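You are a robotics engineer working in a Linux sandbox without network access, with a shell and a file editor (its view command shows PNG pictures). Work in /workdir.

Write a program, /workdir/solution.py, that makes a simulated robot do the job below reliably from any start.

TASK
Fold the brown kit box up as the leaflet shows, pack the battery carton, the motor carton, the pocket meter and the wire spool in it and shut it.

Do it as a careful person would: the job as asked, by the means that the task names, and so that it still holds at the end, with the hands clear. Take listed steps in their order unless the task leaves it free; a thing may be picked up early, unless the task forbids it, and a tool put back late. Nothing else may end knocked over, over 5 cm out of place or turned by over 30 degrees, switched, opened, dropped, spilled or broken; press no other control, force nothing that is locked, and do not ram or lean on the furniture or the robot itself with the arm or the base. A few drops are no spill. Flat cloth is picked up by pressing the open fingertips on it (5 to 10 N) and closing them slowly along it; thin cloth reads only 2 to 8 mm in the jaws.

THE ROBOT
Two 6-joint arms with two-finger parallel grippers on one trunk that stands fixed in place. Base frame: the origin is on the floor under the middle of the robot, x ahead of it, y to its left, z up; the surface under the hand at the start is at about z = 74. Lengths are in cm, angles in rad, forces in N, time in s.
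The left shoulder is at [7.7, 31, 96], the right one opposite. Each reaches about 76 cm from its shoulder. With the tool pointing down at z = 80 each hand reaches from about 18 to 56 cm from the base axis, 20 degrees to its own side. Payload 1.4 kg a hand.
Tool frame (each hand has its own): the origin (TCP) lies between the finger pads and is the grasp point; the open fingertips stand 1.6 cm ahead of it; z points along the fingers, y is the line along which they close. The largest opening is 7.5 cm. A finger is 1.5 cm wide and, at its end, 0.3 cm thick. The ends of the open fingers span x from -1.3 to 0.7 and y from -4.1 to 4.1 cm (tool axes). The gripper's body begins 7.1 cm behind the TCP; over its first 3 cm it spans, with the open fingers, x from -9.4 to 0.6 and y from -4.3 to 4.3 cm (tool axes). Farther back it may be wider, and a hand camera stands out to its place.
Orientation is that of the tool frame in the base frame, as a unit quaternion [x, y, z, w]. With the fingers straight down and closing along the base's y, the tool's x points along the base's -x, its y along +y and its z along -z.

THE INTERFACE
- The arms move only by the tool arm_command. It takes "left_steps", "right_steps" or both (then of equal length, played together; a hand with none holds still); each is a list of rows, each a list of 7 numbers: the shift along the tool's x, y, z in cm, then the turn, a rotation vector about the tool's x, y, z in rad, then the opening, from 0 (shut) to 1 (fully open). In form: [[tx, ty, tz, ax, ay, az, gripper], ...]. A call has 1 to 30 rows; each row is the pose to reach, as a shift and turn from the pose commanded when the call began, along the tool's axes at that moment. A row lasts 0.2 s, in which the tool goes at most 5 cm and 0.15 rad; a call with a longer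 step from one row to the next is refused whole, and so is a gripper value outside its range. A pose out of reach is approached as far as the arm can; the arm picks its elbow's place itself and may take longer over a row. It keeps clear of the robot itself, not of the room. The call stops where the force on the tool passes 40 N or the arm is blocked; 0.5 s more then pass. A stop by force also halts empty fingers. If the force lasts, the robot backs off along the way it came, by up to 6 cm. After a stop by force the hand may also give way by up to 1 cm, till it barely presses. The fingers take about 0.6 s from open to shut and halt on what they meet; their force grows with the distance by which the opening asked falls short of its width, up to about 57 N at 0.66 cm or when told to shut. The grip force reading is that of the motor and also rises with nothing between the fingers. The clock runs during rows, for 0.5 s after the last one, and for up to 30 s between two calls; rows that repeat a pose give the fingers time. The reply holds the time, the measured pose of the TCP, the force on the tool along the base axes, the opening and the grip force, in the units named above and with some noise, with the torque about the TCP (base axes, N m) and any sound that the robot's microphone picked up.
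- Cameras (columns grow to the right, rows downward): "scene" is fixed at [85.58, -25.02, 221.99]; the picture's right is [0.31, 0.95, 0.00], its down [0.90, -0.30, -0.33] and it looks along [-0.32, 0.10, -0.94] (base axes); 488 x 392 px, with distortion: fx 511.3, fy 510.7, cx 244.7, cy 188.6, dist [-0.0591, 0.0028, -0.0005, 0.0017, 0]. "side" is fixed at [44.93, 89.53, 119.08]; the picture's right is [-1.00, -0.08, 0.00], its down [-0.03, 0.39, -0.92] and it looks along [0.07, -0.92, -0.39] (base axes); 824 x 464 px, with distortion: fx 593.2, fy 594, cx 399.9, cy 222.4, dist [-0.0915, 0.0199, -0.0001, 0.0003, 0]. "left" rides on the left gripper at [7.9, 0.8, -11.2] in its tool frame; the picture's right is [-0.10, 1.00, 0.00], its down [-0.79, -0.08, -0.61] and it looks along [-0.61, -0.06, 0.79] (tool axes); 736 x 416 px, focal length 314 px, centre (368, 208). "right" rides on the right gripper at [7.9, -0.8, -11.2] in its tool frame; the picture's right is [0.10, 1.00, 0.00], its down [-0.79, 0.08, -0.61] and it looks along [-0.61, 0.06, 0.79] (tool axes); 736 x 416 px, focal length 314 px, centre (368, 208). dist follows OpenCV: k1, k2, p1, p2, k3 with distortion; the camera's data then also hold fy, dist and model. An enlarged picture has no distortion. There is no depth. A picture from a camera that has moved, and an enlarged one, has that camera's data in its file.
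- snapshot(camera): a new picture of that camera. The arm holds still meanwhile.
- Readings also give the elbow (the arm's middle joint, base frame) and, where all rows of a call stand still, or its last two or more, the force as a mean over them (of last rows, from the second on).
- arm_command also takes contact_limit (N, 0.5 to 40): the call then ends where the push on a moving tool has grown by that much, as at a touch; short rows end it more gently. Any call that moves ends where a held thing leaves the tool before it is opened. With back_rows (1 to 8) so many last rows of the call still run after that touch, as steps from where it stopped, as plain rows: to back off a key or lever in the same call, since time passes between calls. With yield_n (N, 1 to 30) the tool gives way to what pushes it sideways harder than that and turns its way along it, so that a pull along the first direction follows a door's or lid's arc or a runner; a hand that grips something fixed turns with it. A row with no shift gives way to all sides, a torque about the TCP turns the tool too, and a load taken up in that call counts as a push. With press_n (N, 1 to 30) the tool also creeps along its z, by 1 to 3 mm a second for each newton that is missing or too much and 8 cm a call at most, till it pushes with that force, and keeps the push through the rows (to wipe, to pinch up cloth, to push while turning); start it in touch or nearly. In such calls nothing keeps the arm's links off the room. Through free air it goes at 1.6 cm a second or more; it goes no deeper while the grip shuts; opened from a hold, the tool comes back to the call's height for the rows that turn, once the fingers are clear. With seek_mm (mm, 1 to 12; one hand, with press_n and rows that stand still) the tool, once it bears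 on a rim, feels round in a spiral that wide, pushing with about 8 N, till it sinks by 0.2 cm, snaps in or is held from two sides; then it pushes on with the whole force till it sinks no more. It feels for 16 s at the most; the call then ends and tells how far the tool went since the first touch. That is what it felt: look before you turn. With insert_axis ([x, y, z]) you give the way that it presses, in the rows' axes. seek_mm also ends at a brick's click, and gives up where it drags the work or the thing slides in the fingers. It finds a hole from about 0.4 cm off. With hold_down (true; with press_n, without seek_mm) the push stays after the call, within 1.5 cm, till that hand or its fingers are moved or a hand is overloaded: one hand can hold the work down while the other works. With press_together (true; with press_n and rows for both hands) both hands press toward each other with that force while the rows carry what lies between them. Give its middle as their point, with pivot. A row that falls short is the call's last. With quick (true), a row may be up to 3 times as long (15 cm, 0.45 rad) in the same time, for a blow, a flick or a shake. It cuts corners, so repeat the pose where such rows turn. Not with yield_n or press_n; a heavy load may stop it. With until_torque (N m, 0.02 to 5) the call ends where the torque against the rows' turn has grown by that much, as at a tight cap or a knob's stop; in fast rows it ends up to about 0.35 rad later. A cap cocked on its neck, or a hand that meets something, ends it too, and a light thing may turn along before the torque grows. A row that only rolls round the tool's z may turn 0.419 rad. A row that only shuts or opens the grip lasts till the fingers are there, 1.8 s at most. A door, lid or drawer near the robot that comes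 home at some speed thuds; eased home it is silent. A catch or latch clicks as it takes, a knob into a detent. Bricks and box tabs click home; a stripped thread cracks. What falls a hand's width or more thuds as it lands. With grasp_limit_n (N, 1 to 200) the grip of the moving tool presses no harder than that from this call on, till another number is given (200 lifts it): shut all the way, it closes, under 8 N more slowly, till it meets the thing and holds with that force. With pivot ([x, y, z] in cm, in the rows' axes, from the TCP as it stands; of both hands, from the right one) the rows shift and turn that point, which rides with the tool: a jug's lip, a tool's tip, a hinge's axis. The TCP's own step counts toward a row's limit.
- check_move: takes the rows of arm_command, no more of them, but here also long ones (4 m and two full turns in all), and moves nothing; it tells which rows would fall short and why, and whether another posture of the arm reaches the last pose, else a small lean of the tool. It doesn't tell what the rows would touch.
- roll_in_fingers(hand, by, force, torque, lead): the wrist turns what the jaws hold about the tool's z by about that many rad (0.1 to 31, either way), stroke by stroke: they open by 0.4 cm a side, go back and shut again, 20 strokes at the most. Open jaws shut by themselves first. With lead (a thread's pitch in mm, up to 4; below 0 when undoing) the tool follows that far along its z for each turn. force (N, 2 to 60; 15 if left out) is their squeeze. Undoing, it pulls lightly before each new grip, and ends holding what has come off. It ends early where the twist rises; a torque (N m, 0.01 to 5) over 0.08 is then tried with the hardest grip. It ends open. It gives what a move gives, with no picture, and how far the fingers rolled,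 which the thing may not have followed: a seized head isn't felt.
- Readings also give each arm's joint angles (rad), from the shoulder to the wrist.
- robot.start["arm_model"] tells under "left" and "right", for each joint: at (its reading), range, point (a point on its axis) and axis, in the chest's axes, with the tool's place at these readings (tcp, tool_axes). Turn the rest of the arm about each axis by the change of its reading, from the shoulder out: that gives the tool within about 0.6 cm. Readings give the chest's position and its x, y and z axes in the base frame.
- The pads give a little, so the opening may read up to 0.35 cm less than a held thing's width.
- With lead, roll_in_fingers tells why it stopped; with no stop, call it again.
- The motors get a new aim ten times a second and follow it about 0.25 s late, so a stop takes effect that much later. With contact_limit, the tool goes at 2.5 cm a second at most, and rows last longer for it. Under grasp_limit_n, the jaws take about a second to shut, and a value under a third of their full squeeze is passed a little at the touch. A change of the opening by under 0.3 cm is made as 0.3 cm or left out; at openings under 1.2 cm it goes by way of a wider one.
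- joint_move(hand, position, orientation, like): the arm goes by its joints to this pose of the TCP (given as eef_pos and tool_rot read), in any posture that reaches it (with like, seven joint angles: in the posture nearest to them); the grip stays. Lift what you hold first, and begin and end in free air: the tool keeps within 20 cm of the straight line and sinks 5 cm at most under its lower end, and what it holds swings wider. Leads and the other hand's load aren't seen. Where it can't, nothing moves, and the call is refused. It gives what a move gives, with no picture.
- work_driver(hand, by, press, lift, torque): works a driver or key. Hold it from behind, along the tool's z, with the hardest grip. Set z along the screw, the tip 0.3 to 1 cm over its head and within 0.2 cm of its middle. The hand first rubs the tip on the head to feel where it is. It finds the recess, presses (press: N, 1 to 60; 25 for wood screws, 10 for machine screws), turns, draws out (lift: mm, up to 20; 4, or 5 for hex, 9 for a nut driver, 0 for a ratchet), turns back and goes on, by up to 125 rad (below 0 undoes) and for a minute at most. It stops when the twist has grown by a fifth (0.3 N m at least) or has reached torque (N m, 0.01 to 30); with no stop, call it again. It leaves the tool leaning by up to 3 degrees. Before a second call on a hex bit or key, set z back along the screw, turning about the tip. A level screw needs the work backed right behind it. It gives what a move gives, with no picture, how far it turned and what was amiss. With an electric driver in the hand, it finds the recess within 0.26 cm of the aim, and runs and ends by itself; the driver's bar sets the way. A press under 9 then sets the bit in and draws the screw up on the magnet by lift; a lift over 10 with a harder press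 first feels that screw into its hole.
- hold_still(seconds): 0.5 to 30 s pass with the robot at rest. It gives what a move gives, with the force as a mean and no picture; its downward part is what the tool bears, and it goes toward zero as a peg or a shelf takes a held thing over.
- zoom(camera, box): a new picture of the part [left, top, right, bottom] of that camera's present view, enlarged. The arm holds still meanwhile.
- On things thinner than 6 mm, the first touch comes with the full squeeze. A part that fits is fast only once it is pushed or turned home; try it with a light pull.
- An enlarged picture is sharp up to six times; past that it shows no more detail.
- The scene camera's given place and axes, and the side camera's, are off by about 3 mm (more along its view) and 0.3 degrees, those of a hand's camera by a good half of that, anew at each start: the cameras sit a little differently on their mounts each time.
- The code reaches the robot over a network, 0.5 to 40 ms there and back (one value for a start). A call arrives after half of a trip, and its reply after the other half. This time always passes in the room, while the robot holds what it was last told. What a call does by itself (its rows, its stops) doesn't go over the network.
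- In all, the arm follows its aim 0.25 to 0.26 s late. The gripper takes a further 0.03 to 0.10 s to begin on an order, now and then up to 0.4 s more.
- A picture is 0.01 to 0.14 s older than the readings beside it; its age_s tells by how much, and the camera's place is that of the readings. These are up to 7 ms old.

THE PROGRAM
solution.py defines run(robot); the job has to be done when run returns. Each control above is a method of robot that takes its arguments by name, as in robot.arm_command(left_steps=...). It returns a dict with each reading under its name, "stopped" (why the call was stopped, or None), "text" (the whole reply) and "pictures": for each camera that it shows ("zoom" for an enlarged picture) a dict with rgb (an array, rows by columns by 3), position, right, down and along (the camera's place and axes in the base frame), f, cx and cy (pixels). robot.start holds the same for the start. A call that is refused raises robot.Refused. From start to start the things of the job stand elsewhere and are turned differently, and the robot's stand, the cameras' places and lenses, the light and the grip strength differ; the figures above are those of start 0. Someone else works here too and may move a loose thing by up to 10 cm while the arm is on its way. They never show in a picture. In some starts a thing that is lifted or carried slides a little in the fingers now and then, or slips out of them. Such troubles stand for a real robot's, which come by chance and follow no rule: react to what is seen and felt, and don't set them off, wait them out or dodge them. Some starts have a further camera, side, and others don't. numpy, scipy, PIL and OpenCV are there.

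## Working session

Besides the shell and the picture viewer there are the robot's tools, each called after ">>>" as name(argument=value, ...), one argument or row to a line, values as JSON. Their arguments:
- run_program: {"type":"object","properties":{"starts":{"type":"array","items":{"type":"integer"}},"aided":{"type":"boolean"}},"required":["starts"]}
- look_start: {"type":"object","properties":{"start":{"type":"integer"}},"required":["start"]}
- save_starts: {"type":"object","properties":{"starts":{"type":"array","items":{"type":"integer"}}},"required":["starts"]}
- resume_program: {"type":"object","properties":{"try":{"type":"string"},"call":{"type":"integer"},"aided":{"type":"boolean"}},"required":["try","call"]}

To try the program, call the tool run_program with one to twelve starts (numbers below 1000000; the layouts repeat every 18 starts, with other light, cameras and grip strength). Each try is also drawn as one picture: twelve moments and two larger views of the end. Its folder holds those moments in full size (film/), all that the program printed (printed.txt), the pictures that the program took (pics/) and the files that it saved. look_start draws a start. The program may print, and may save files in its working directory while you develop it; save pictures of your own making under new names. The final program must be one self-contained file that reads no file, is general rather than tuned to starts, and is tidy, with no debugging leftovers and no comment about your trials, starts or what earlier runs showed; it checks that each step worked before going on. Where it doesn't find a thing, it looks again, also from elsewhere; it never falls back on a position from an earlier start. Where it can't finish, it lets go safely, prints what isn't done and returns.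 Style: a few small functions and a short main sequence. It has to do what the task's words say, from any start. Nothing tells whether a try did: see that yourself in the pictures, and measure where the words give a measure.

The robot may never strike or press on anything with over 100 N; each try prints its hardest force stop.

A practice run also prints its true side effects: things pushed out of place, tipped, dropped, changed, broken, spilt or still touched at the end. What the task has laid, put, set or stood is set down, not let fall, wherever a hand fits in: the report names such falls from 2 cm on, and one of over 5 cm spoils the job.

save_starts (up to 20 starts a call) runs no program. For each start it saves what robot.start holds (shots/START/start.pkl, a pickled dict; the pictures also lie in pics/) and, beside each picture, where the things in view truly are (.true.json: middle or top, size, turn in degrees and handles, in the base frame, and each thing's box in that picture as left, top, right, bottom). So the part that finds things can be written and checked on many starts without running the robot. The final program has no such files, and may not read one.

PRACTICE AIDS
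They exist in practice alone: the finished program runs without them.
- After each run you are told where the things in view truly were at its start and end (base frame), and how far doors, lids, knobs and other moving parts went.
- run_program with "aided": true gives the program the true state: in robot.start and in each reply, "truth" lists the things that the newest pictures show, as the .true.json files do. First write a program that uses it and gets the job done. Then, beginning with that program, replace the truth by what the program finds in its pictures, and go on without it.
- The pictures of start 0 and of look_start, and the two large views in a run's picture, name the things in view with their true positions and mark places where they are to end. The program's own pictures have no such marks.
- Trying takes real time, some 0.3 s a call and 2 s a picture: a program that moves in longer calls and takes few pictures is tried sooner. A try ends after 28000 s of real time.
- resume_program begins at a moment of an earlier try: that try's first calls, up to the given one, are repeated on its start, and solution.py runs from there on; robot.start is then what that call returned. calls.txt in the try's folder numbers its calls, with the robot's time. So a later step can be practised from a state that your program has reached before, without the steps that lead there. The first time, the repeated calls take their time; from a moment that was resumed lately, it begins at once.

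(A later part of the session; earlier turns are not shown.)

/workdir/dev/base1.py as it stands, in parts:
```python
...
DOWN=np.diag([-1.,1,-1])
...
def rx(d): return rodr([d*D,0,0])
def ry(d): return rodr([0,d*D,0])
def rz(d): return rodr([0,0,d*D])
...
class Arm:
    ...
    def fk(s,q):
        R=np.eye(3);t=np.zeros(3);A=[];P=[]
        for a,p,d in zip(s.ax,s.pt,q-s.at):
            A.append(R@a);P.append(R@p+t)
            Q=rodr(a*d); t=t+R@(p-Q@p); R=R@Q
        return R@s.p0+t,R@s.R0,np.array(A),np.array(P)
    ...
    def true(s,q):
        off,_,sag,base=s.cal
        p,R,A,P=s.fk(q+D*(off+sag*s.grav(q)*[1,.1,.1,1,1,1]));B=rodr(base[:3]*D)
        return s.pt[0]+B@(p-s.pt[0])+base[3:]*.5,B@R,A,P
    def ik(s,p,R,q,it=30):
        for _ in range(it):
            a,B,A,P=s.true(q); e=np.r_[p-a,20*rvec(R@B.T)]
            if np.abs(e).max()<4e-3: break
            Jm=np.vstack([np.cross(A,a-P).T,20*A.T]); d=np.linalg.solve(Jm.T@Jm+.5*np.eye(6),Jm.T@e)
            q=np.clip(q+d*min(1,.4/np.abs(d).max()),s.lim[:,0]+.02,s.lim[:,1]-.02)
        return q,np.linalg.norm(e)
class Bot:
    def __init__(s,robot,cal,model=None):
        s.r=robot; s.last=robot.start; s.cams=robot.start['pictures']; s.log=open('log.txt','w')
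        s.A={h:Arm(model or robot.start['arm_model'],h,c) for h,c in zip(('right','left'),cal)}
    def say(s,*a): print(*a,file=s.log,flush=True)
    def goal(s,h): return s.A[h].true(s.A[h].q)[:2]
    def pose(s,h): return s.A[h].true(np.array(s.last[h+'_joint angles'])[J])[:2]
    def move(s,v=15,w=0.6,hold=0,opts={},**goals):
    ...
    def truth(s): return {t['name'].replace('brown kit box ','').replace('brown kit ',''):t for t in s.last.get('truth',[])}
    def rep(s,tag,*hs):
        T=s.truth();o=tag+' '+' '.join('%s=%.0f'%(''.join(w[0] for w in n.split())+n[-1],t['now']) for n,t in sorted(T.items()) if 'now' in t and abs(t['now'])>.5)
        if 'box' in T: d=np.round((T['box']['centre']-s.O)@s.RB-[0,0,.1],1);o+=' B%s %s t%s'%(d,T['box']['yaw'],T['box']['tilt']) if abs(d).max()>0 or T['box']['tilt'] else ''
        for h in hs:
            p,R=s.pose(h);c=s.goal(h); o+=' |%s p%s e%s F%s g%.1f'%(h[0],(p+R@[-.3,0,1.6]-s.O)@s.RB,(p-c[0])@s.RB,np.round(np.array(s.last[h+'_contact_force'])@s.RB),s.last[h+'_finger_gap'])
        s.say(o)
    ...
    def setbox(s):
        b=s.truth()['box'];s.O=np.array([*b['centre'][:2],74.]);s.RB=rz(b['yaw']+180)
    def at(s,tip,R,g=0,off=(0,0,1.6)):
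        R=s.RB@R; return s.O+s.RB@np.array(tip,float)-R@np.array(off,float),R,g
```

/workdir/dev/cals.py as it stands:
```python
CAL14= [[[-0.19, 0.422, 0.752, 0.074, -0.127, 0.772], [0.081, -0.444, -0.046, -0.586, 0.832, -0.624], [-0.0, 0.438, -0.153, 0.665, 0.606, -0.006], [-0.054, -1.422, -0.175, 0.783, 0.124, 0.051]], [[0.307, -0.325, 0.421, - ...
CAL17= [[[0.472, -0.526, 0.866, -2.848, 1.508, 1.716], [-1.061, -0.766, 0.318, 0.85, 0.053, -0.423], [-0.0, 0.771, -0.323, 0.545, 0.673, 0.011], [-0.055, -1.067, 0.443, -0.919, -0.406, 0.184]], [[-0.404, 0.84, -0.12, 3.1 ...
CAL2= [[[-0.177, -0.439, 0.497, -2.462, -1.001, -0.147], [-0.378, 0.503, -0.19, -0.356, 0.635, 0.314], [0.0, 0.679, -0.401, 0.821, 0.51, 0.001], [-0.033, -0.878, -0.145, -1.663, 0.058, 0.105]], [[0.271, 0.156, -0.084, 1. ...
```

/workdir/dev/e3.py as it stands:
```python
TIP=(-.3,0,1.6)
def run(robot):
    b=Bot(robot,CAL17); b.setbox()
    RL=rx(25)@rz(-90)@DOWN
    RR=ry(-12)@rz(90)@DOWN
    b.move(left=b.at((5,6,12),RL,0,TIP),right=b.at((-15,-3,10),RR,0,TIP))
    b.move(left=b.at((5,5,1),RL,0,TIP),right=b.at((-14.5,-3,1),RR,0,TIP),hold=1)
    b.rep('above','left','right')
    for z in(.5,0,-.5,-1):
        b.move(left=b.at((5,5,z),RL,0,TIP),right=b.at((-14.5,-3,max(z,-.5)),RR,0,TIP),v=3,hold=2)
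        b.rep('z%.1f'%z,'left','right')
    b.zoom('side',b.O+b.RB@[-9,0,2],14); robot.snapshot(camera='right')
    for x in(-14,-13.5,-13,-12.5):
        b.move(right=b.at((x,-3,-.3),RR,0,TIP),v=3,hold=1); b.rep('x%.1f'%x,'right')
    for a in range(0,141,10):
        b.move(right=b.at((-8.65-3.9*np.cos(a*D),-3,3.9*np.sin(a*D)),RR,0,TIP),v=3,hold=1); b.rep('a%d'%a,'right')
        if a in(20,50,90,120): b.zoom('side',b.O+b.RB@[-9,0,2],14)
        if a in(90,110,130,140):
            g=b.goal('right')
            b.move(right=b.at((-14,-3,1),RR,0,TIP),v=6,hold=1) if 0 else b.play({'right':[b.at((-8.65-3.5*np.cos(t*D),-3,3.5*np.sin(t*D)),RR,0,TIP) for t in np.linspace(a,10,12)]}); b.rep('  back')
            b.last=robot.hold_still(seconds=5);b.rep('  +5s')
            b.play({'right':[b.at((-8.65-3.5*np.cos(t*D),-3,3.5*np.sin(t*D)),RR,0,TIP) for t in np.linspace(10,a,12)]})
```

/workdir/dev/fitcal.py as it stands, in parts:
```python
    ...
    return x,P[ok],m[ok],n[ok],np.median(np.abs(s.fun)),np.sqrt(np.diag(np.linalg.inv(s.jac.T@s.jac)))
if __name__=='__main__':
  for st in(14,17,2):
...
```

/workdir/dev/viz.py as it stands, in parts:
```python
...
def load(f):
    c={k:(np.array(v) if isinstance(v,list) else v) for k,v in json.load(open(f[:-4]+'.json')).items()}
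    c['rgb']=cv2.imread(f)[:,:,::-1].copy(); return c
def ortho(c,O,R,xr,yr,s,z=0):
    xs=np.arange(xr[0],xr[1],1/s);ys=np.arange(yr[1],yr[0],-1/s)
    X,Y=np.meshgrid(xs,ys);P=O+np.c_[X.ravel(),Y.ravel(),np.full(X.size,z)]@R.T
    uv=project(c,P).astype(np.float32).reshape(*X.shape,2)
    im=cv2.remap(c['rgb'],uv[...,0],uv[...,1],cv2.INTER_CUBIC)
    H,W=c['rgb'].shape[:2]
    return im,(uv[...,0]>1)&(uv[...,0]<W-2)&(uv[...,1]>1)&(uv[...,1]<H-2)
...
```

View /workdir/tmp/a.png

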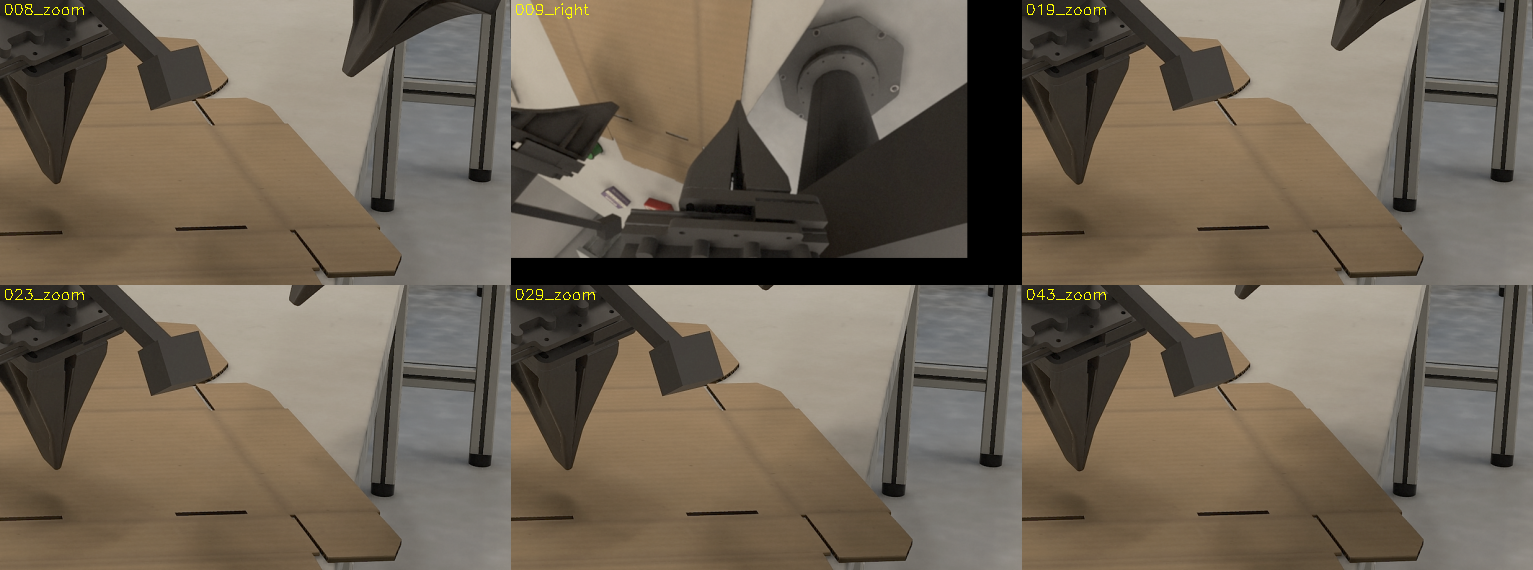

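```bash
cd /workdir; cat > tmp/v.py <<'EOF'
import sys;sys.path.insert(0,'dev')
from viz import *
o=[]
for st,z in((3,89.3),(8,89.3)):
    c=load(f'shots/{st}/pics/000_scene.png')
    im,m=ortho(c,np.array([0,0,z]),rz(-90),(-50,50),(-20,30),7)
    im=(255*(im/255.)**.5).astype(np.uint8)[:,:,::-1].copy()
    for x in range(-20,30,10): cv2.line(im,(0,(30-x)*7),(20,(30-x)*7),(0,0,255));cv2.putText(im,str(x),(20,(30-x)*7+10),0,.4,(0,0,255))
    for y in range(-50,50,10): cv2.line(im,((50-y)*7,0),((50-y)*7,10),(0,0,255))
    o.append(im)
top=np.hstack(o)
# gripper side views, in the tool's planes
import pickle
from scipy.spatial.transform import Rotation as Rot
o=[]
for k,yaw,P in((15,0,[41.51,-18.4,88.28]),(25,90,[41.66,-18.58,87.95]),(27,90,[41.65,-18.54,88.02])):
    c=load(f'runs/003_start3/pics/{k:03d}_zoom.png')
    R=np.array([[1,0,0],[0,0,-1],[0,1,0.]])
    xr=(-11,14) if yaw==0 else (-9,9)
    im,m=ortho(c,np.array(P),R,xr,(-4,24),22)
    im=(255*(im/255.)**.5).astype(np.uint8)[:,:,::-1].copy()
    for z in range(-4,24,2): cv2.line(im,(0,(24-z)*22),(12,(24-z)*22),(0,0,255));cv2.putText(im,str(z),(12,(24-z)*22+4),0,.4,(0,0,255))
    for x in range(xr[0]+1,xr[1],2): cv2.line(im,((x-xr[0])*22,616),((x-xr[0])*22,604),(0,0,255));cv2.putText(im,str(x),((x-xr[0])*22-5,600),0,.4,(0,0,255))
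    o.append(im)
b=np.hstack(o);b=np.pad(b,((0,0),(0,top.shape[1]-b.shape[1]),(0,0)))
cv2.imwrite('tmp/a.png',np.vstack([top,b]))
EOF
python3 tmp/v.py
```

```text
(no output)
```

View /workdir/tmp/a.png

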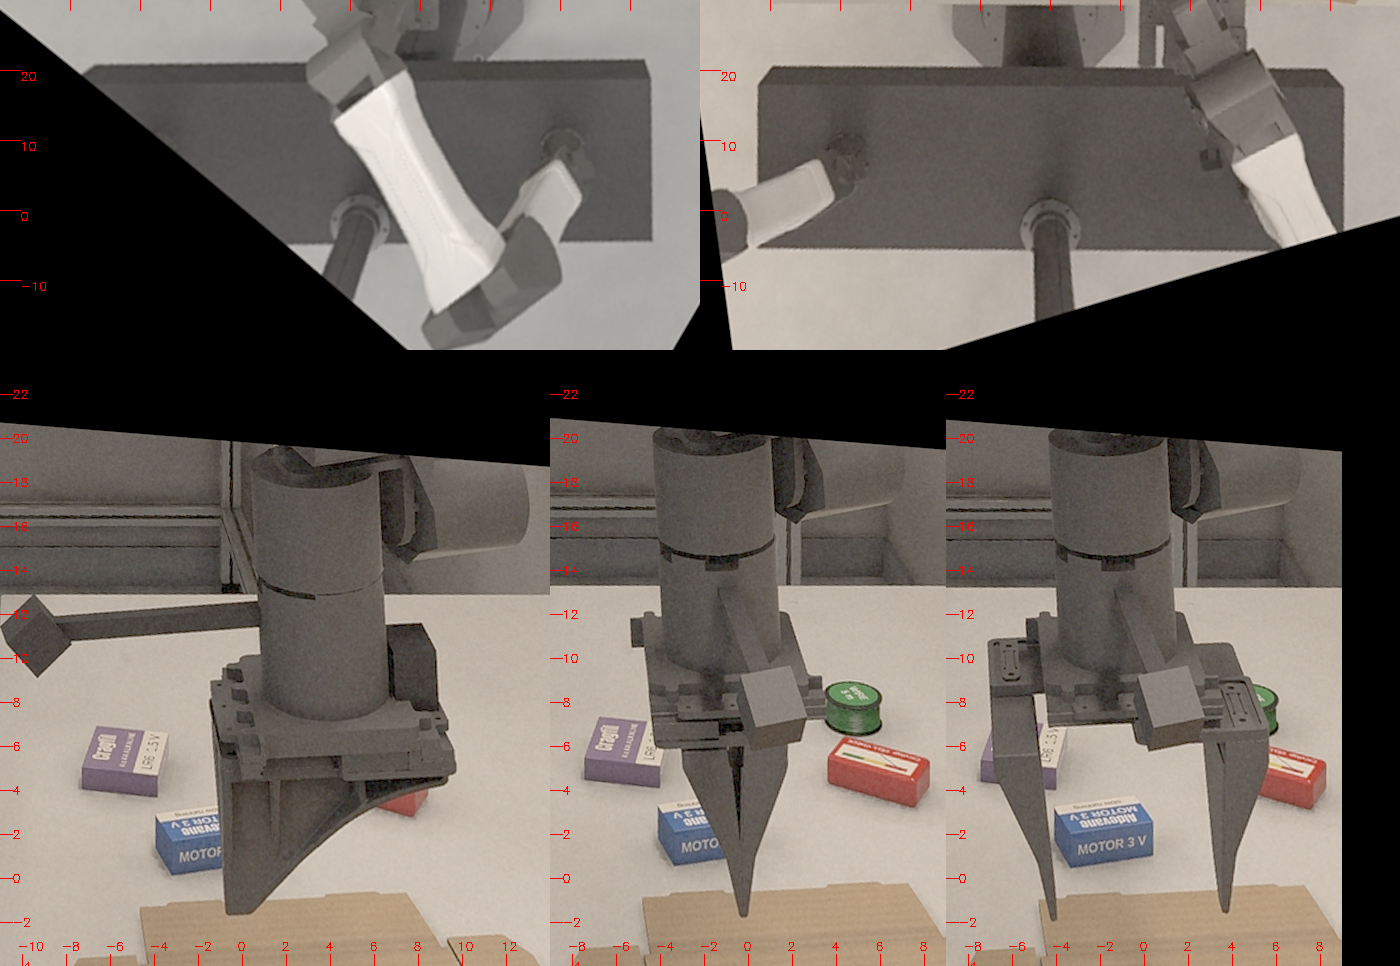

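```bash
cd /workdir; cat > dev/dry.py <<'EOF'
"""Kinematic dry run of solution.py: python3 dev/dry.py START"""
import sys,pickle,json,os,numpy as np,runpy
def spheres(A,q,g):
    p,R,ax,P=A.fk(q);S=[];h=g*3.75
    for s in(-1,1):
        for x,y,z,r in((.1,.1,1.3,.4),(-.3,.3,0,.9),(-1,.5,-2,1.3),(-.5,1,-4.5,1.3),(-3,1,-4.3,1.3),(-6,1,-5.8,1.2),(-8.3,1,-6.3,1.2),(-.5,1,-6.3,1.2)): S.append((*(p+R@[x,s*(h+y),z]),r))
        for x in(-.9,-4.4,-8): S.append((*(p+R@[x,s*2.8,-8]),1.7))
    for z in(-10,-13,-16,-19): S.append((*(p+R@[-4.4,0,z]),3))
    for x,r in((1,.9),(3,.9),(5,.9),(8.6,1.9)): S.append((*(p+R@[x,(.8 if A.h=='left' else -.8)*x/8,-12]),r))
    W=p+R@[-4.4,0,-16.6];u=(P[4]-W)/np.linalg.norm(P[4]-W)
    for t in(4,7): S.append((*(W+u*t),3))
    S.append((*((P[3]+P[4])/2),3.2))
    for t in np.linspace(0,1,7): S.append((*(P[3]+(P[2]-P[3])*t),4))
    for t in np.linspace(0,.7,5): S.append((*(P[2]+(P[1]-P[2])*t),4))
    return np.array(S)
def gaps(SL,SR):
    d=(np.linalg.norm(SL[:,None,:3]-SR[None,:,:3],axis=2)-SL[:,None,3]-SR[None,:,3]).min()
    f=lambda S:(np.linalg.norm(np.maximum(np.abs(S[:-5,:3]-[6,0,85.5])-[11.5,42,3.8],0),axis=1)-S[:-5,3]).min()
    t=lambda S:(np.delete(S,[0,1,11,12],0)@[0,0,1,-1]).min()-74
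    return d,f(SL),f(SR),t(SL),t(SR)
class Fake:
    class Refused(Exception): pass
    def __init__(s,st,ns):
        s.start=pickle.load(open(f'/workdir/shots/{st}/start.pkl','rb'));d={}
        for c in s.start['pictures']:
            for t in json.load(open(f'/workdir/shots/{st}/pics/000_{c}.true.json'))['things']: d[t['name']]=t
        s.start['truth']=list(d.values());s.n=0
        s.A={h:ns['Arm'](s.start['arm_model'],h,np.zeros((4,6))) for h in('left','right')};s.ns=ns
    def reply(s):
        r=dict(s.start);r['text']=''
        for h,A in s.A.items(): r[h+'_joint angles']=np.insert(A.q,2,0).tolist();r[h+'_finger_gap']=A.g*7.5
        return r
    def arm_command(s,**kw):
        s.n+=1;hs=[h for h in s.A if h+'_steps' in kw];st={h:s.A[h].fk(s.A[h].q)[:2] for h in hs};G=[]
        for i in range(len(kw[hs[0]+'_steps'])):
            for h in hs:
                A=s.A[h];r=np.array(kw[h+'_steps'][i]);p,R=st[h];p0,R0=A.fk(A.q)[:2];p,R=p+R@r[:3],R@s.ns['rodr'](r[3:6])
                if np.linalg.norm(p-p0)>5 or np.linalg.norm(s.ns['rvec'](R@R0.T))>.15: print('call',s.n,'row too long',i)
                A.q,e=A.ik(p,R,A.q);A.g=r[6]
            G.append(gaps(*[spheres(A,A.q,A.g) for A in s.A.values()]))
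        G=np.min(G,0)
        if G[:3].min()<1.5 or G[3:].min()<.3: print('call',s.n,'gaps arm-arm,plateL,plateR,tableL,tableR',G.round(1))
        return s.reply()
    def zoom(s,**k): s.n+=1;return dict(s.start,pictures={'zoom':s.start['pictures']['scene']})
    def snapshot(s,**k): s.n+=1;return s.start
    def hold_still(s,**k): s.n+=1;return s.reply()
if __name__=='__main__':
    ns=runpy.run_path('/workdir/solution.py');os.chdir('/workdir/tmp');ns['run'](Fake(int(sys.argv[1]),ns))
    os.system('grep "IK short" log.txt | head -5')
EOF
sed -i 's/rx(25)@rz(-90)/rx(-25)@rz(-90)/; s/TIP=(-.3,0,1.6)/TIP=(.1,0,1.6)/' dev/e3.py; sed -i 's/R@\[-.3,0,1.6\]/R@[.1,0,1.6]/' dev/base1.py
cat dev/base1.py dev/cals.py dev/e3.py > solution.py; python3 dev/dry.py 17 | head
```

```text
call 30 gaps arm-arm,plateL,plateR,tableL,tableR [ 1.2 19.9  9.5  1.9  5.7]
call 34 gaps arm-arm,plateL,plateR,tableL,tableR [ 1.  19.9 10.1  1.9  5.3]
call 36 gaps arm-arm,plateL,plateR,tableL,tableR [ 0.9 19.9 10.7  1.9  5. ]
call 37 gaps arm-arm,plateL,plateR,tableL,tableR [ 1.3 19.9  5.   1.9  2.6]
call 39 gaps arm-arm,plateL,plateR,tableL,tableR [ 1.3 19.9  5.   1.9  2.6]
call 40 gaps arm-arm,plateL,plateR,tableL,tableR [ 0.8 19.9 11.1  1.9  4.5]
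call 41 gaps arm-arm,plateL,plateR,tableL,tableR [ 1.2 19.9  5.   1.9  2.6]
call 43 gaps arm-arm,plateL,plateR,tableL,tableR [ 1.2 19.9  5.   1.9  2.6]
```

```bash
cd /workdir; sed -i 's/rx(-25)@rz(-90)/rx(-35)@rz(-90)/; s/(5,5,/(5,6,/' dev/e3.py; cat dev/base1.py dev/cals.py dev/e3.py > solution.py; python3 dev/dry.py 17 | head
```

```text
(no output)
```

>>> run_program(
  starts=[17],
  aided=true,
)

```text
start 17: the program ran to its end; ended at 77 s after 43 calls; force stops 0; side effects: kit box is still touched; picture: runs/007_start17/film.png
truly, at the start (base frame, cm): brown kit box middle [40.8, 5.0, 74.1], turned -178.0 degrees; battery carton middle [63.6, 24.4, 74.8], turned -121.0 degrees; brown kit box inside top [40.9, 4.9, 74.3], turned -178.0 degrees; motor carton middle [29.4, 28.1, 75.1], turned -89.0 degrees; pocket meter middle [60.7, 7.6, 75.0], turned 176.0 degrees; wire spool middle [37.8, 31.6, 75.0], turned 59.0 degrees; brown kit box right back ear middle [30.1, -6.8, 74.1], turned to 0.0 degrees (shut 90.0, open 0.0); brown kit box right side middle [29.8, 4.7, 74.1], turned to 0.0 degrees (shut 90.0, open 0.0); brown kit box right front ear middle [29.5, 16.5, 74.1], turned to -0.0 degrees (shut 90.0, open 0.0); brown kit box inner wall middle [40.4, 22.0, 74.1], turned to 0.0 degrees (shut 90.0, open 0.0); brown kit box wall top middle [40.5, 19.3, 74.1], turned to -0.0 degrees (shut 90.0, open 0.0); brown kit box front wall middle [40.5, 16.6, 74.1], turned to -0.0 degrees (shut 90.0, open 0.0); brown kit box back wall middle [41.2, -6.5, 74.1], turned to -0.0 degrees (shut 90.0, open 0.0); brown kit box right lid wing middle [31.4, -18.2, 74.1], turned to 0.0 degrees (shut 90.0, open 0.0); brown kit box lid middle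 [41.5, -17.6, 74.1], turned to 0.0 degrees (shut 90.0, open 0.0); brown kit box left front ear middle [51.6, 17.1, 74.1], turned to -0.0 degrees (shut 90.0, open 0.0)
truly, at the end (base frame, cm): brown kit box middle [41.1, 4.8, 74.1], turned -178.0 degrees; battery carton middle [63.6, 24.4, 74.8], turned -121.0 degrees; brown kit box inside top [41.1, 4.7, 74.3], turned -178.0 degrees; motor carton middle [29.4, 28.1, 75.1], turned -89.0 degrees; pocket meter middle [60.7, 7.6, 75.0], turned 176.0 degrees; wire spool middle [37.8, 31.6, 75.0], turned 59.0 degrees; brown kit box right side middle [30.0, 4.5, 74.1], turned to -0.0 degrees (shut 90.0, open 0.0); brown kit box front wall middle [40.8, 16.4, 74.1], turned to 0.0 degrees (shut 90.0, open 0.0); brown kit box left front ear middle [51.8, 16.9, 74.1], turned to 0.0 degrees (shut 90.0, open 0.0); brown kit box left side middle [52.1, 5.1, 74.1], turned to 0.0 degrees (shut 90.0, open 0.0); brown kit box wall top middle [40.7, 19.1, 74.2], turned to -0.0 degrees (shut 90.0, open 0.0); brown kit box right back ear middle [30.3, -7.0, 74.2], turned to 0.0 degrees (shut 90.0, open 0.0); brown kit box inner wall middle [40.6, 21.8, 74.2], turned to -0.0 degrees (shut 90.0, open 0.0); brown kit box back wall middle [41.4, -6.7, 74.1], turned to 0.0 degrees (shut 90.0, open 0.0); brown kit box right front ear middle [29.7, 16.3, 74.1], turned to 0.0 degrees (shut 90.0, open 0.0); brown kit box left back ear middle [52.4, -6.4, 74.2], turned to 0.0 degrees (shut 90.0, open 0.0)
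truly, parts that move: brown kit box right back ear turns from 90 (shut) to 0 (open) degrees: 0 at the start, 0 to 0 on the way, 0 at the end; brown kit box right side turns from 90 (shut) to 0 (open) degrees: 0 at the start, 0 to 0 on the way, -0 at the end; brown kit box right front ear turns from 90 (shut) to 0 (open) degrees: -0 at the start, -0 to -0 on the way, 0 at the end; brown kit box inner wall turns from 90 (shut) to 0 (open) degrees: 0 at the start, 0 to 0 on the way, -0 at the end; brown kit box wall top turns from 90 (shut) to 0 (open) degrees: -0 at the start, -0 to -0 on the way, -0 at the end; brown kit box front wall turns from 90 (shut) to 0 (open) degrees: -0 at the start, -0 to -0 on the way, 0 at the end; brown kit box back wall turns from 90 (shut) to 0 (open) degrees: -0 at the start, -0 to -0 on the way, 0 at the end; brown kit box right lid wing turns from 90 (shut) to 0 (open) degrees: 0 at the start, 0 to 0 on the way, 0 at the end
```

```bash
cd /workdir; ./L
```

```text
/workdir/runs/007_start17
above  |l p[5.13 5.98 1.15] e[ 0.12 -0.02  0.15] F[ 0. -1.  0.] g0.0 |r p[-14.68  -2.95   1.09] e[-0.18  0.04  0.09] F[-1.  1.  1.] g0.0
z0.5  |l p[5.16 5.97 0.67] e[ 0.14 -0.02  0.17] F[ 1. -0.  2.] g0.0 |r p[-14.68  -2.98   0.58] e[-0.18  0.02  0.08] F[-1. -0.  1.] g0.0
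z0.0  |l p[5.18 5.96 0.64] e[ 0.17 -0.03  0.64] F[-2.  1.  4.] g0.0 |r p[-14.54  -2.89   0.23] e[-0.03  0.11  0.24] F[-1. -1.  2.] g0.0
z-0.5  B[ 0.1 -0.  -0. ] -178.0 t0 |l p[5.15 5.96 0.58] e[ 0.14 -0.03  1.07] F[-2.  0.  5.] g0.0 |r p[-14.63  -2.91   0.2 ] e[-0.12  0.09  0.7 ] F[-1. -2.  4.] g0.0
z-1.0  B[ 0.1 -0.  -0. ] -179.0 t0 |l p[5.25 5.86 0.56] e[ 0.24 -0.13  1.55] F[-4.  2.  7.] g0.0 |r p[-14.63  -2.91   0.2 ] e[-0.12  0.09  0.7 ] F[-2. -1.  5.] g0.0
x-14.0  B[ 0.1 -0.  -0. ] -179.0 t0 |r p[-14.18  -3.02   0.22] e[-0.18 -0.02  0.52] F[-1. -3.  3.] g0.0
x-13.5  B[ 0.1 -0.  -0. ] -179.0 t0 |r p[-14.07  -2.99   0.21] e[-0.56  0.02  0.51] F[-4. -2.  4.] g0.0
x-13.0  B[ 0.1 -0.  -0. ] -179.0 t0 |r p[-13.48  -3.17   0.19] e[-0.45 -0.15  0.49] F[-4. -4.  4.] g0.0
x-12.5  B[ 0.1 -0.  -0. ] -179.0 t0 |r p[-13.47  -3.15   0.23] e[-0.93 -0.12  0.53] F[-3.  1.  3.] g0.0
a0  B[ 0.1 -0.  -0. ] -179.0 t0 |r p[-13.5   -3.13   0.22] e[-0.91 -0.11  0.22] F[-2.  2.  2.] g0.0
a10  B[ 0.1 -0.1 -0. ] -179.0 t0 |r p[-13.22  -3.27   0.3 ] e[-0.69 -0.25 -0.37] F[-1.  1. -1.] g0.0
a20  B[ 0.2 -0.1 -0. ] -178.0 t0 |r p[-12.69  -2.98   0.95] e[-0.35  0.02 -0.38] F[ 1.  3. -2.] g0.0
a30  B[ 0.2 -0.1 -0. ] -178.0 t0 |r p[-12.33  -2.95   1.59] e[-0.28  0.05 -0.36] F[-0.  1. -1.] g0.0
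a40  B[ 0.2 -0.1 -0. ] -178.0 t0 |r p[-11.99  -2.94   2.08] e[-0.33  0.06 -0.43] F[ 0.  1. -1.] g0.0
a50  B[ 0.2 -0.1 -0. ] -178.0 t0 |r p[-11.47  -2.97   2.64] e[-0.3   0.03 -0.34] F[-1.  1. -1.] g0.0
a60  B[ 0.2 -0.1 -0. ] -178.0 t0 |r p[-10.86  -2.96   3.1 ] e[-0.25  0.04 -0.28] F[-0. -0. -1.] g0.0
a70  B[ 0.2 -0.1 -0. ] -178.0 t0 |r p[-10.15  -2.97   3.48] e[-0.16  0.04 -0.18] F[ 0.  2. -0.] g0.0
a80  B[ 0.2 -0.1 -0. ] -178.0 t0 |r p[-9.46 -2.87  3.9 ] e[-0.13  0.13  0.06] F[-2. -1.  0.] g0.0
a90  B[ 0.2 -0.1 -0. ] -178.0 t0 |r p[-8.76 -2.77  4.07] e[-0.11  0.22  0.16] F[-1. -1. -1.] g0.0
  back  B[ 0.2 -0.1 -0. ] -178.0 t0
  +5s  B[ 0.2 -0.1 -0. ] -178.0 t0
a100  B[ 0.2 -0.1 -0. ] -178.0 t0 |r p[-8.08 -2.87  4.02] e[-0.11  0.12  0.18] F[-2. -2.  1.] g0.0
a110  B[ 0.2 -0.1 -0. ] -178.0 t0 |r p[-7.39 -2.85  3.81] e[-0.08  0.15  0.14] F[-1. -0.  0.] g0.0
  back  B[ 0.2 -0.1 -0. ] -178.0 t0
  +5s  B[ 0.2 -0.1 -0. ] -178.0 t0
a120  B[ 0.3 -0.1 -0. ] -178.0 t0 |r p[-6.81 -2.84  3.57] e[-0.11  0.16  0.19] F[-2. -1.  0.] g0.0
a130  B[ 0.3 -0.1 -0. ] -178.0 t0 |r p[-6.29 -3.    3.17] e[-0.16  0.01  0.18] F[-1. -2.  1.] g0.0
  back  B[ 0.3 -0.1 -0. ] -178.0 t0
  +5s  B[ 0.3 -0.2 -0. ] -178.0 t0
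a140  B[ 0.3 -0.2 -0. ] -178.0 t0 |r p[-5.7  -3.    2.66] e[-0.04  0.01  0.15] F[-2. -1. -0.] g0.0
  back  B[ 0.3 -0.2 -0. ] -178.0 t0
  +5s  B[ 0.3 -0.2 -0. ] -178.0 t0
```

View /workdir/tmp/a.png

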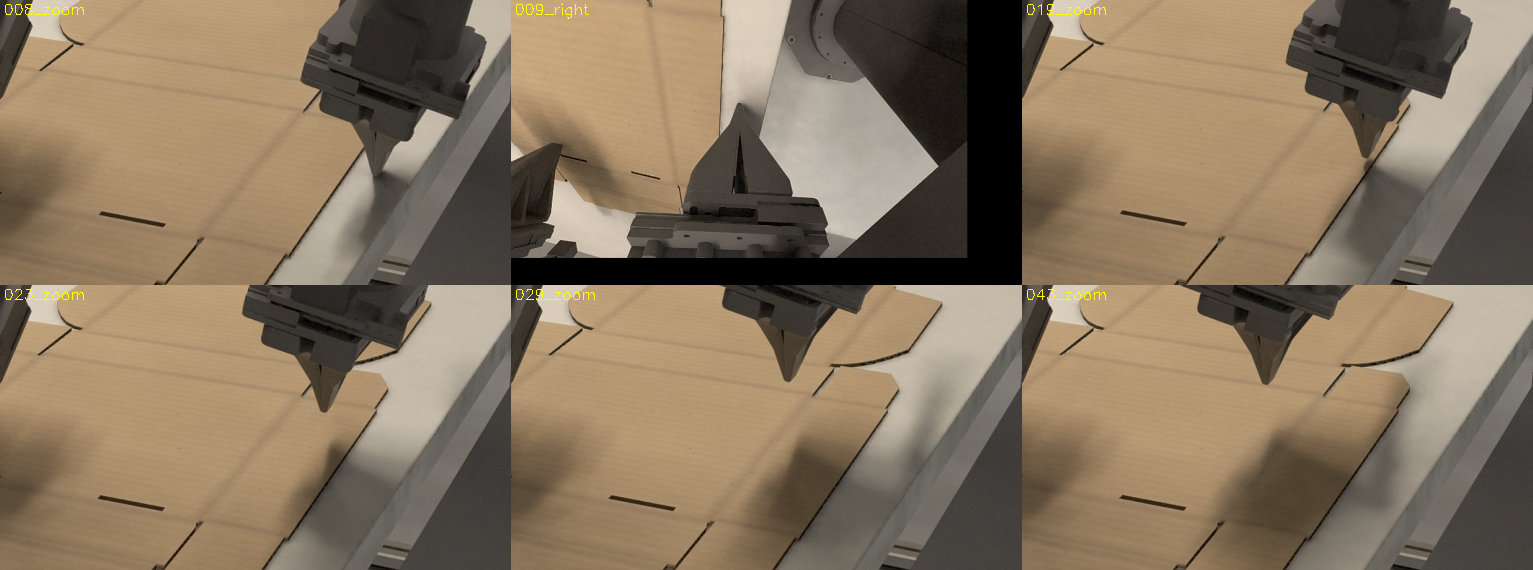

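```bash
cd /workdir; cat > dev/e4.py <<'EOF'
TIP=(.1,0,1.8)
def run(robot):
    b=Bot(robot,CAL17); b.setbox()
    RL=rx(-35)@rz(-90)@DOWN
    b.move(left=b.at((5,6,6),RL,0,TIP),right=b.at((-15,-6,8),rz(45)@DOWN,0,TIP))
    b.move(left=b.at((5,6,-2),RL,0,TIP),v=5)
    def trial(tag,R,g,off,push,y=-6):
        sh=b.truth()['box']['centre'][0]-40.8
        b.move(right=b.at((-14.3+sh,y,3),R,g,off))
        b.move(right=b.at((-14.3+sh,y,-.3),R,g,off),v=5)
        b.move(right=b.at((-13.45+sh+push,y,-.3),R,g,off),v=3,hold=1); b.rep(tag+' push','right')
        b.zoom('side',b.O+b.RB@[-13,y,1],5)
        b.move(right=b.at((-13.45+sh+push,y,.5),R,g,off),v=2,hold=1); b.rep('   up.5','right')
        b.move(right=b.at((-13.45+sh+push,y,1.2),R,g,off),v=2,hold=1); b.rep('   up1.2','right')
        b.move(right=b.at((-15+sh,y,1.2),R,g,off),v=5)
        b.move(right=b.at((-15+sh,y,3),R,g,off),v=5);b.rep('   off')
    trial('flat25',ry(-25)@rz(90)@DOWN,0,TIP,1.2)
    trial('flat35',ry(-35)@rz(90)@DOWN,0,TIP,1.2)
    trial('flat35p',ry(-35)@rz(90)@DOWN,0,TIP,2.2)
    trial('pad10',ry(-10)@rz(90)@DOWN,.8,(.1,3.05,1.8),1.2)
    trial('pad25',ry(-25)@rz(90)@DOWN,.8,(.1,3.05,1.8),1.2)
    trial('pad35',ry(-35)@rz(90)@DOWN,.8,(.1,3.05,1.8),1.2)
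    trial('slant35',ry(-35)@rz(30)@DOWN,0,TIP,1.2)
EOF
cat dev/base1.py dev/cals.py dev/e4.py > solution.py; python3 dev/dry.py 17 | head -20
```

```text
call 3 gaps arm-arm,plateL,plateR,tableL,tableR [ 5.5 19.4  0.8  0.8  4.7]
call 4 gaps arm-arm,plateL,plateR,tableL,tableR [12.8 19.4 -0.5  0.8  1.4]
call 5 gaps arm-arm,plateL,plateR,tableL,tableR [11.5 19.4  0.   0.8  1.4]
call 9 gaps arm-arm,plateL,plateR,tableL,tableR [12.3 19.4 -0.3  0.8  2.9]
call 10 gaps arm-arm,plateL,plateR,tableL,tableR [13.  19.4 -0.1  0.8  3.8]
call 11 gaps arm-arm,plateL,plateR,tableL,tableR [13.8 19.4 -1.6  0.8  4.2]
call 12 gaps arm-arm,plateL,plateR,tableL,tableR [14.3 19.4 -3.   0.8  0.9]
call 13 gaps arm-arm,plateL,plateR,tableL,tableR [13.1 19.4 -2.7  0.8  0.9]
call 15 gaps arm-arm,plateL,plateR,tableL,tableR [13.1 19.4 -1.3  0.8  1.1]
call 16 gaps arm-arm,plateL,plateR,tableL,tableR [13.  19.4 -1.2  0.8  2. ]
call 17 gaps arm-arm,plateL,plateR,tableL,tableR [13.9 19.4 -2.6  0.8  2.4]
call 18 gaps arm-arm,plateL,plateR,tableL,tableR [13.7 19.4 -2.3  0.8  3.3]
call 19 gaps arm-arm,plateL,plateR,tableL,tableR [13.9 19.4 -1.6  0.8  4.2]
call 20 gaps arm-arm,plateL,plateR,tableL,tableR [14.3 19.4 -3.   0.8  0.9]
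call 21 gaps arm-arm,plateL,plateR,tableL,tableR [12.2 19.4 -2.7  0.8  0.9]
call 23 gaps arm-arm,plateL,plateR,tableL,tableR [12.1 19.4 -0.9  0.8  1.1]
call 24 gaps arm-arm,plateL,plateR,tableL,tableR [12.  19.4 -0.2  0.8  2. ]
call 25 gaps arm-arm,plateL,plateR,tableL,tableR [13.  19.4 -2.6  0.8  2.4]
call 26 gaps arm-arm,plateL,plateR,tableL,tableR [13.7 19.4 -2.3  0.8  3.3]
call 27 gaps arm-arm,plateL,plateR,tableL,tableR [ 6.4 19.4  0.1  0.8  4.3]
```

```bash
cd /workdir; cat > dev/e4.py <<'EOF'
TIP=(.1,0,1.8)
def run(robot):
    b=Bot(robot,CAL17); b.setbox()
    RL=rx(-20)@rz(-90)@DOWN
    b.move(left=b.at((0,4,6),RL,0,TIP),right=b.at((0,-36,12),DOWN,0,TIP))
    b.move(left=b.at((0,4,-2),RL,0,TIP),v=5); b.last=dict(b.last,**robot.snapshot(camera='scene'))
    def trial(tag,R,g,off,push,x=0):
        e=-35.25+((b.truth()['box']['centre']-b.O)@b.RB)[1]
        b.move(right=b.at((x,e-1,3),R,g,off))
        b.move(right=b.at((x,e-1,-.3),R,g,off),v=5)
        b.move(right=b.at((x,e+push,-.3),R,g,off),v=3,hold=1); b.rep(tag+' push','right')
        robot.snapshot(camera='right'); robot.snapshot(camera='scene')
        b.move(right=b.at((x,e+push,.5),R,g,off),v=2,hold=1); b.rep('   up.5','right')
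        b.move(right=b.at((x,e+push,1.2),R,g,off),v=2,hold=1); b.rep('   up1.2','right')
        b.move(right=b.at((x,e-2,1.2),R,g,off),v=5)
        b.move(right=b.at((x,e-2,3),R,g,off),v=5);b.rep('   off')
    trial('flat25',rx(25)@DOWN,0,TIP,1.2)
    trial('flat40',rx(40)@DOWN,0,TIP,1.2)
    trial('pad0',rx(0)@DOWN,.8,(.1,-3.05,1.8),1.2)
    trial('pad20',rx(20)@DOWN,.8,(.1,-3.05,1.8),1.2)
    trial('pad40',rx(40)@DOWN,.8,(.1,-3.05,1.8),1.2)
    trial('pad55',rx(55)@DOWN,.8,(.1,-3.05,1.8),1.2)
    trial('slant25',rx(25)@rz(-90)@DOWN,0,(-.3,0,1.8),1.2)
    trial('flat55',rx(52)@DOWN,0,TIP,1.2)
EOF
cat dev/base1.py dev/cals.py dev/e4.py > solution.py; python3 dev/dry.py 17 | head -8
```

```text
(no output)
```

>>> run_program(
  starts=[17],
  aided=true,
)

```text
start 17: the program ran to its end; ended at 82 s after 75 calls; force stops 0; side effects: kit box is still touched; picture: runs/008_start17/film.png
truly, at the start (base frame, cm): brown kit box middle [40.8, 5.0, 74.1], turned -178.0 degrees; battery carton middle [63.6, 24.4, 74.8], turned -121.0 degrees; brown kit box inside top [40.9, 4.9, 74.3], turned -178.0 degrees; motor carton middle [29.4, 28.1, 75.1], turned -89.0 degrees; pocket meter middle [60.7, 7.6, 75.0], turned 176.0 degrees; wire spool middle [37.8, 31.6, 75.0], turned 59.0 degrees; brown kit box right back ear middle [30.1, -6.8, 74.1], turned to 0.0 degrees (shut 90.0, open 0.0); brown kit box right side middle [29.8, 4.7, 74.1], turned to 0.0 degrees (shut 90.0, open 0.0); brown kit box right front ear middle [29.5, 16.5, 74.1], turned to -0.0 degrees (shut 90.0, open 0.0); brown kit box inner wall middle [40.4, 22.0, 74.1], turned to 0.0 degrees (shut 90.0, open 0.0); brown kit box wall top middle [40.5, 19.3, 74.1], turned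 to -0.0 degrees (shut 90.0, open 0.0); brown kit box front wall middle [40.5, 16.6, 74.1], turned to -0.0 degrees (shut 90.0, open 0.0); brown kit box back wall middle [41.2, -6.5, 74.1], turned to -0.0 degrees (shut 90.0, open 0.0); brown kit box right lid wing middle [31.4, -18.2, 74.1], turned to 0.0 degrees (shut 90.0, open 0.0); brown kit box lid middle [41.5, -17.6, 74.1], turned to 0.0 degrees (shut 90.0, open 0.0); brown kit box left front ear middle [51.6, 17.1, 74.1], turned to -0.0 degrees (shut 90.0, open 0.0)
truly, at the end (base frame, cm): brown kit box middle [40.9, 5.0, 74.1], turned -179.0 degrees; battery carton middle [63.6, 24.4, 74.8], turned -121.0 degrees; brown kit box inside top [40.9, 4.8, 74.3], turned -179.0 degrees; motor carton middle [29.4, 28.1, 75.1], turned -89.0 degrees; pocket meter middle [60.7, 7.6, 75.0], turned 176.0 degrees; wire spool middle [37.8, 31.6, 75.0], turned 59.0 degrees; brown kit box lid flap middle [41.8, -28.2, 74.2], turned to -0.0 degrees (shut 90.0, open 0.0); brown kit box front wall middle [40.6, 16.5, 74.1], turned to 0.0 degrees (shut 90.0, open 0.0); brown kit box wall top middle [40.6, 19.3, 74.2], turned to -0.0 degrees (shut 90.0, open 0.0); brown kit box left side middle [52.0, 5.3, 74.1], turned to 0.0 degrees (shut 90.0, open 0.0); brown kit box right side middle [29.9, 4.7, 74.1], turned to 0.0 degrees (shut 90.0, open 0.0); brown kit box inner wall middle [40.5, 22.0, 74.2], turned to -0.0 degrees (shut 90.0, open 0.0); brown kit box left front ear middle [51.7, 17.0, 74.2], turned to 0.0 degrees (shut 90.0, open 0.0); brown kit box right front ear middle [29.6, 16.4, 74.2], turned to 0.0 degrees (shut 90.0, open 0.0); brown kit box lid middle [41.5, -17.7, 74.2], turned to -0.0 degrees (shut 90.0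, open 0.0); brown kit box back wall middle [41.2, -6.6, 74.1], turned to 0.0 degrees (shut 90.0, open 0.0)
truly, parts that move: brown kit box right back ear turns from 90 (shut) to 0 (open) degrees: 0 at the start, 0 to 0 on the way, 0 at the end; brown kit box right side turns from 90 (shut) to 0 (open) degrees: 0 at the start, 0 to 0 on the way, 0 at the end; brown kit box right front ear turns from 90 (shut) to 0 (open) degrees: -0 at the start, -0 to -0 on the way, 0 at the end; brown kit box inner wall turns from 90 (shut) to 0 (open) degrees: 0 at the start, 0 to 0 on the way, -0 at the end; brown kit box wall top turns from 90 (shut) to 0 (open) degrees: -0 at the start, -0 to -0 on the way, -0 at the end; brown kit box front wall turns from 90 (shut) to 0 (open) degrees: -0 at the start, -0 to -0 on the way, 0 at the end; brown kit box back wall turns from 90 (shut) to 0 (open) degrees: -0 at the start, -0 to 0.3 on the way, 0 at the end; brown kit box right lid wing turns from 90 (shut) to 0 (open) degrees: 0 at the start, 0 to 0 on the way, 0 at the end
```

```bash
cd /workdir; ./L
```

```text
/workdir/runs/008_start17
flat25 push  B[ 0.1 -0.  -0. ] -178.0 t0 |r p[  0.42 -35.15   0.28] e[ 0.39 -0.99  0.41] F[ 3. -4.  2.] g0.0
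   up.5  B[ 0.1 -0.  -0. ] -178.0 t0 |r p[  0.36 -35.17   0.36] e[ 0.33 -1.01 -0.3 ] F[ 3. -4. -1.] g0.0
   up1.2  B[ 0.1 -0.  -0. ] -178.0 t0 |r p[ -0.09 -34.46   1.02] e[-0.08 -0.31 -0.36] F[-0. -1. -0.] g0.0
   off  B[ 0.1 -0.  -0. ] -178.0 t0
flat40 push  B[ 0.1 -0.  -0. ] -178.0 t0 |r p[  0.39 -35.19   0.29] e[ 0.37 -0.99  0.45] F[ 2. -4.  2.] g0.0
   up.5  B[ 0.1 -0.  -0. ] -178.0 t0 |r p[  0.4  -35.15   0.38] e[ 0.37 -0.94 -0.25] F[ 2. -4. -1.] g0.0
   up1.2  B[ 0.1 -0.  -0. ] -178.0 t0 |r p[ -0.02 -34.67   0.88] e[-0.02 -0.47 -0.45] F[ 2. -2. -1.] g0.0
   off  B[ 0.1 -0.  -0. ] -178.0 t0
pad0 push  B[ 0.1 -0.  -0. ] -178.0 t0 |r p[  0.05 -32.57   0.53] e[ 0.04 -1.51  0.63] F[-1. -4.  4.] g6.0
   up.5  B[ 0.1 -0.  -0. ] -178.0 t0 |r p[  0.   -31.35   0.64] e[ 0.   -0.34 -0.06] F[ 0.  0. -0.] g6.0
   up1.2  B[ 0.1 -0.  -0. ] -178.0 t0 |r p[ -0.15 -31.3    1.18] e[-0.14 -0.28 -0.22] F[-0. -0. -2.] g6.0
   off  B[ 0.1 -0.  -0. ] -178.0 t0
pad20 push  B[ 0.1 -0.  -0. ] -178.0 t0 |r p[  0.29 -32.22   1.25] e[ 0.28 -0.93  0.33] F[ 3. -5.  2.] g6.0
   up.5  B[ 0.1 -0.  -0. ] -178.0 t0 |r p[  0.23 -32.15   1.49] e[ 0.21 -0.87 -0.23] F[ 3. -2. -2.] g6.0
   up1.2 ld=1 B[ 0.1 -0.  -0. ] -178.0 t0 |r p[  0.14 -32.15   2.  ] e[ 0.13 -0.86 -0.41] F[-1. -2. -0.] g6.0
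   off  B[ 0.1 -0.  -0. ] -178.0 t0
pad40 push  B[ 0.1 -0.  -0. ] -178.0 t0 |r p[  0.4  -32.73   2.24] e[ 0.38 -0.87  0.45] F[ 1. -3.  3.] g6.0
   up.5  B[ 0.1 -0.  -0. ] -178.0 t0 |r p[  0.12 -32.65   2.28] e[ 0.1  -0.78 -0.31] F[-1. -3.  1.] g6.0
   up1.2  B[ 0.1 -0.  -0. ] -178.0 t0 |r p[ -0.12 -32.2    2.86] e[-0.12 -0.34 -0.44] F[ 1. -1. -1.] g6.0
   off  B[ 0.1 -0.  -0. ] -178.0 t0
pad55 push  B[ 0.1 -0.  -0. ] -178.0 t0 |r p[  0.28 -33.45   2.85] e[ 0.25 -0.97  0.56] F[ 2. -5.  3.] g6.0
   up.5  B[ 0.1 -0.  -0. ] -178.0 t0 |r p[  0.28 -33.24   2.95] e[ 0.25 -0.76 -0.14] F[ 7. -8. -3.] g6.0
   up1.2 ld=1 B[ 0.1 -0.  -0. ] -178.0 t0 |r p[  0.24 -33.27   3.26] e[ 0.21 -0.79 -0.53] F[ 0. -4. -2.] g6.0
   off  B[ 0.1 -0.  -0. ] -179.0 t0
slant25 push  B[ 0.1 -0.  -0. ] -179.0 t0 |r p[  0.48 -34.92   0.53] e[ 0.43 -1.12  0.49] F[ 1. -5.  3.] g0.0
   up.5  B[ 0.1 -0.  -0. ] -179.0 t0 |r p[  0.33 -34.64   0.68] e[ 0.3  -0.84 -0.16] F[-1. -2.  2.] g0.0
   up1.2  B[ 0.1 -0.  -0. ] -179.0 t0 |r p[ -0.31 -33.92   1.04] e[-0.3  -0.13 -0.5 ] F[ 0. -1. -0.] g0.0
   off  B[ 0.1 -0.  -0. ] -179.0 t0
flat55 push  B[ 0.1 -0.  -0. ] -179.0 t0 |r p[  0.34 -35.19   0.35] e[ 0.31 -0.96  0.55] F[ 1. -5.  1.] g0.0
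   up.5  B[ 0.1 -0.  -0. ] -179.0 t0 |r p[  0.29 -35.16   0.38] e[ 0.26 -0.93 -0.22] F[-0. -2. -0.] g0.0
   up1.2 ld=1 B[ 0.1 -0.  -0. ] -179.0 t0 |r p[  0.29 -35.16   0.82] e[ 0.25 -0.93 -0.48] F[ 1. -4. -1.] g0.0
   off  B[ 0.1 -0.  -0. ] -179.0 t0
```

```bash
cd /workdir; cat > dev/e4.py <<'EOF'
TIP=(.1,0,1.8)
def run(robot):
    b=Bot(robot,CAL17); b.setbox()
    RL=rx(-30)@rz(-90)@DOWN
    b.move(left=b.at((4,6,6),RL,0,TIP),right=b.at((-15,-4,8),rz(45)@DOWN,0,TIP))
    b.move(left=b.at((4,6,-3),RL,0,TIP),v=5)
    def trial(tag,R,g,push,y=-3):
        off=(.1,3.75*g*np.sign((R.T@[-1,0,0])[1]),1.8)
        e=-13.45+((b.truth()['box']['centre']-b.O)@b.RB)[0]
        b.move(right=b.at((e-1,y,3),R,g,off))
        b.move(right=b.at((e-1,y,-.3),R,g,off),v=5)
        b.move(right=b.at((e+push,y,-.3),R,g,off),v=3,hold=1); b.rep(tag+' push','right')
        b.zoom('side',b.O+b.RB@[-13,y,1],5)
        for z in(.5,1.,1.5,2.):
            b.move(right=b.at((e+push,y,z),R,g,off),v=2,hold=1); b.rep('   up%.1f'%z,'right')
        b.move(right=b.at((e-2,y,2),R,g,off),v=5)
        b.move(right=b.at((e-2,y,3),R,g,off),v=5);b.rep('   off')
    trial('pad12',ry(-12)@rz(90)@DOWN,.6,1.2)
    trial('pad12',ry(-12)@rz(90)@DOWN,.6,2.2)
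    trial('pad20',ry(-20)@rz(90)@DOWN,.6,1.2)
    trial('pad20',ry(-20)@rz(90)@DOWN,.6,2.2)
    trial('pad6',ry(-6)@rz(90)@DOWN,.8,2.2)
    trial('flat5',ry(-5)@rz(90)@DOWN,0,2.2)
EOF
cat dev/base1.py dev/cals.py dev/e4.py > solution.py; python3 dev/dry.py 17 | head -8
```

```text
call 2 gaps arm-arm,plateL,plateR,tableL,tableR [ 2.1 18.8  6.3 -0.1 10.6]
call 3 gaps arm-arm,plateL,plateR,tableL,tableR [ 1.8 18.8  4.9 -0.1  5.4]
call 4 gaps arm-arm,plateL,plateR,tableL,tableR [ 4.9 18.8  4.9 -0.1  2.1]
call 5 gaps arm-arm,plateL,plateR,tableL,tableR [ 4.3 18.8  5.4 -0.1  2. ]
call 7 gaps arm-arm,plateL,plateR,tableL,tableR [ 3.9 18.8  7.1 -0.1  2.3]
call 8 gaps arm-arm,plateL,plateR,tableL,tableR [ 3.6 18.8  7.1 -0.1  3.1]
call 9 gaps arm-arm,plateL,plateR,tableL,tableR [ 3.3 18.8  7.1 -0.1  3.6]
call 10 gaps arm-arm,plateL,plateR,tableL,tableR [ 3.1 18.8  7.1 -0.1  4.1]
```

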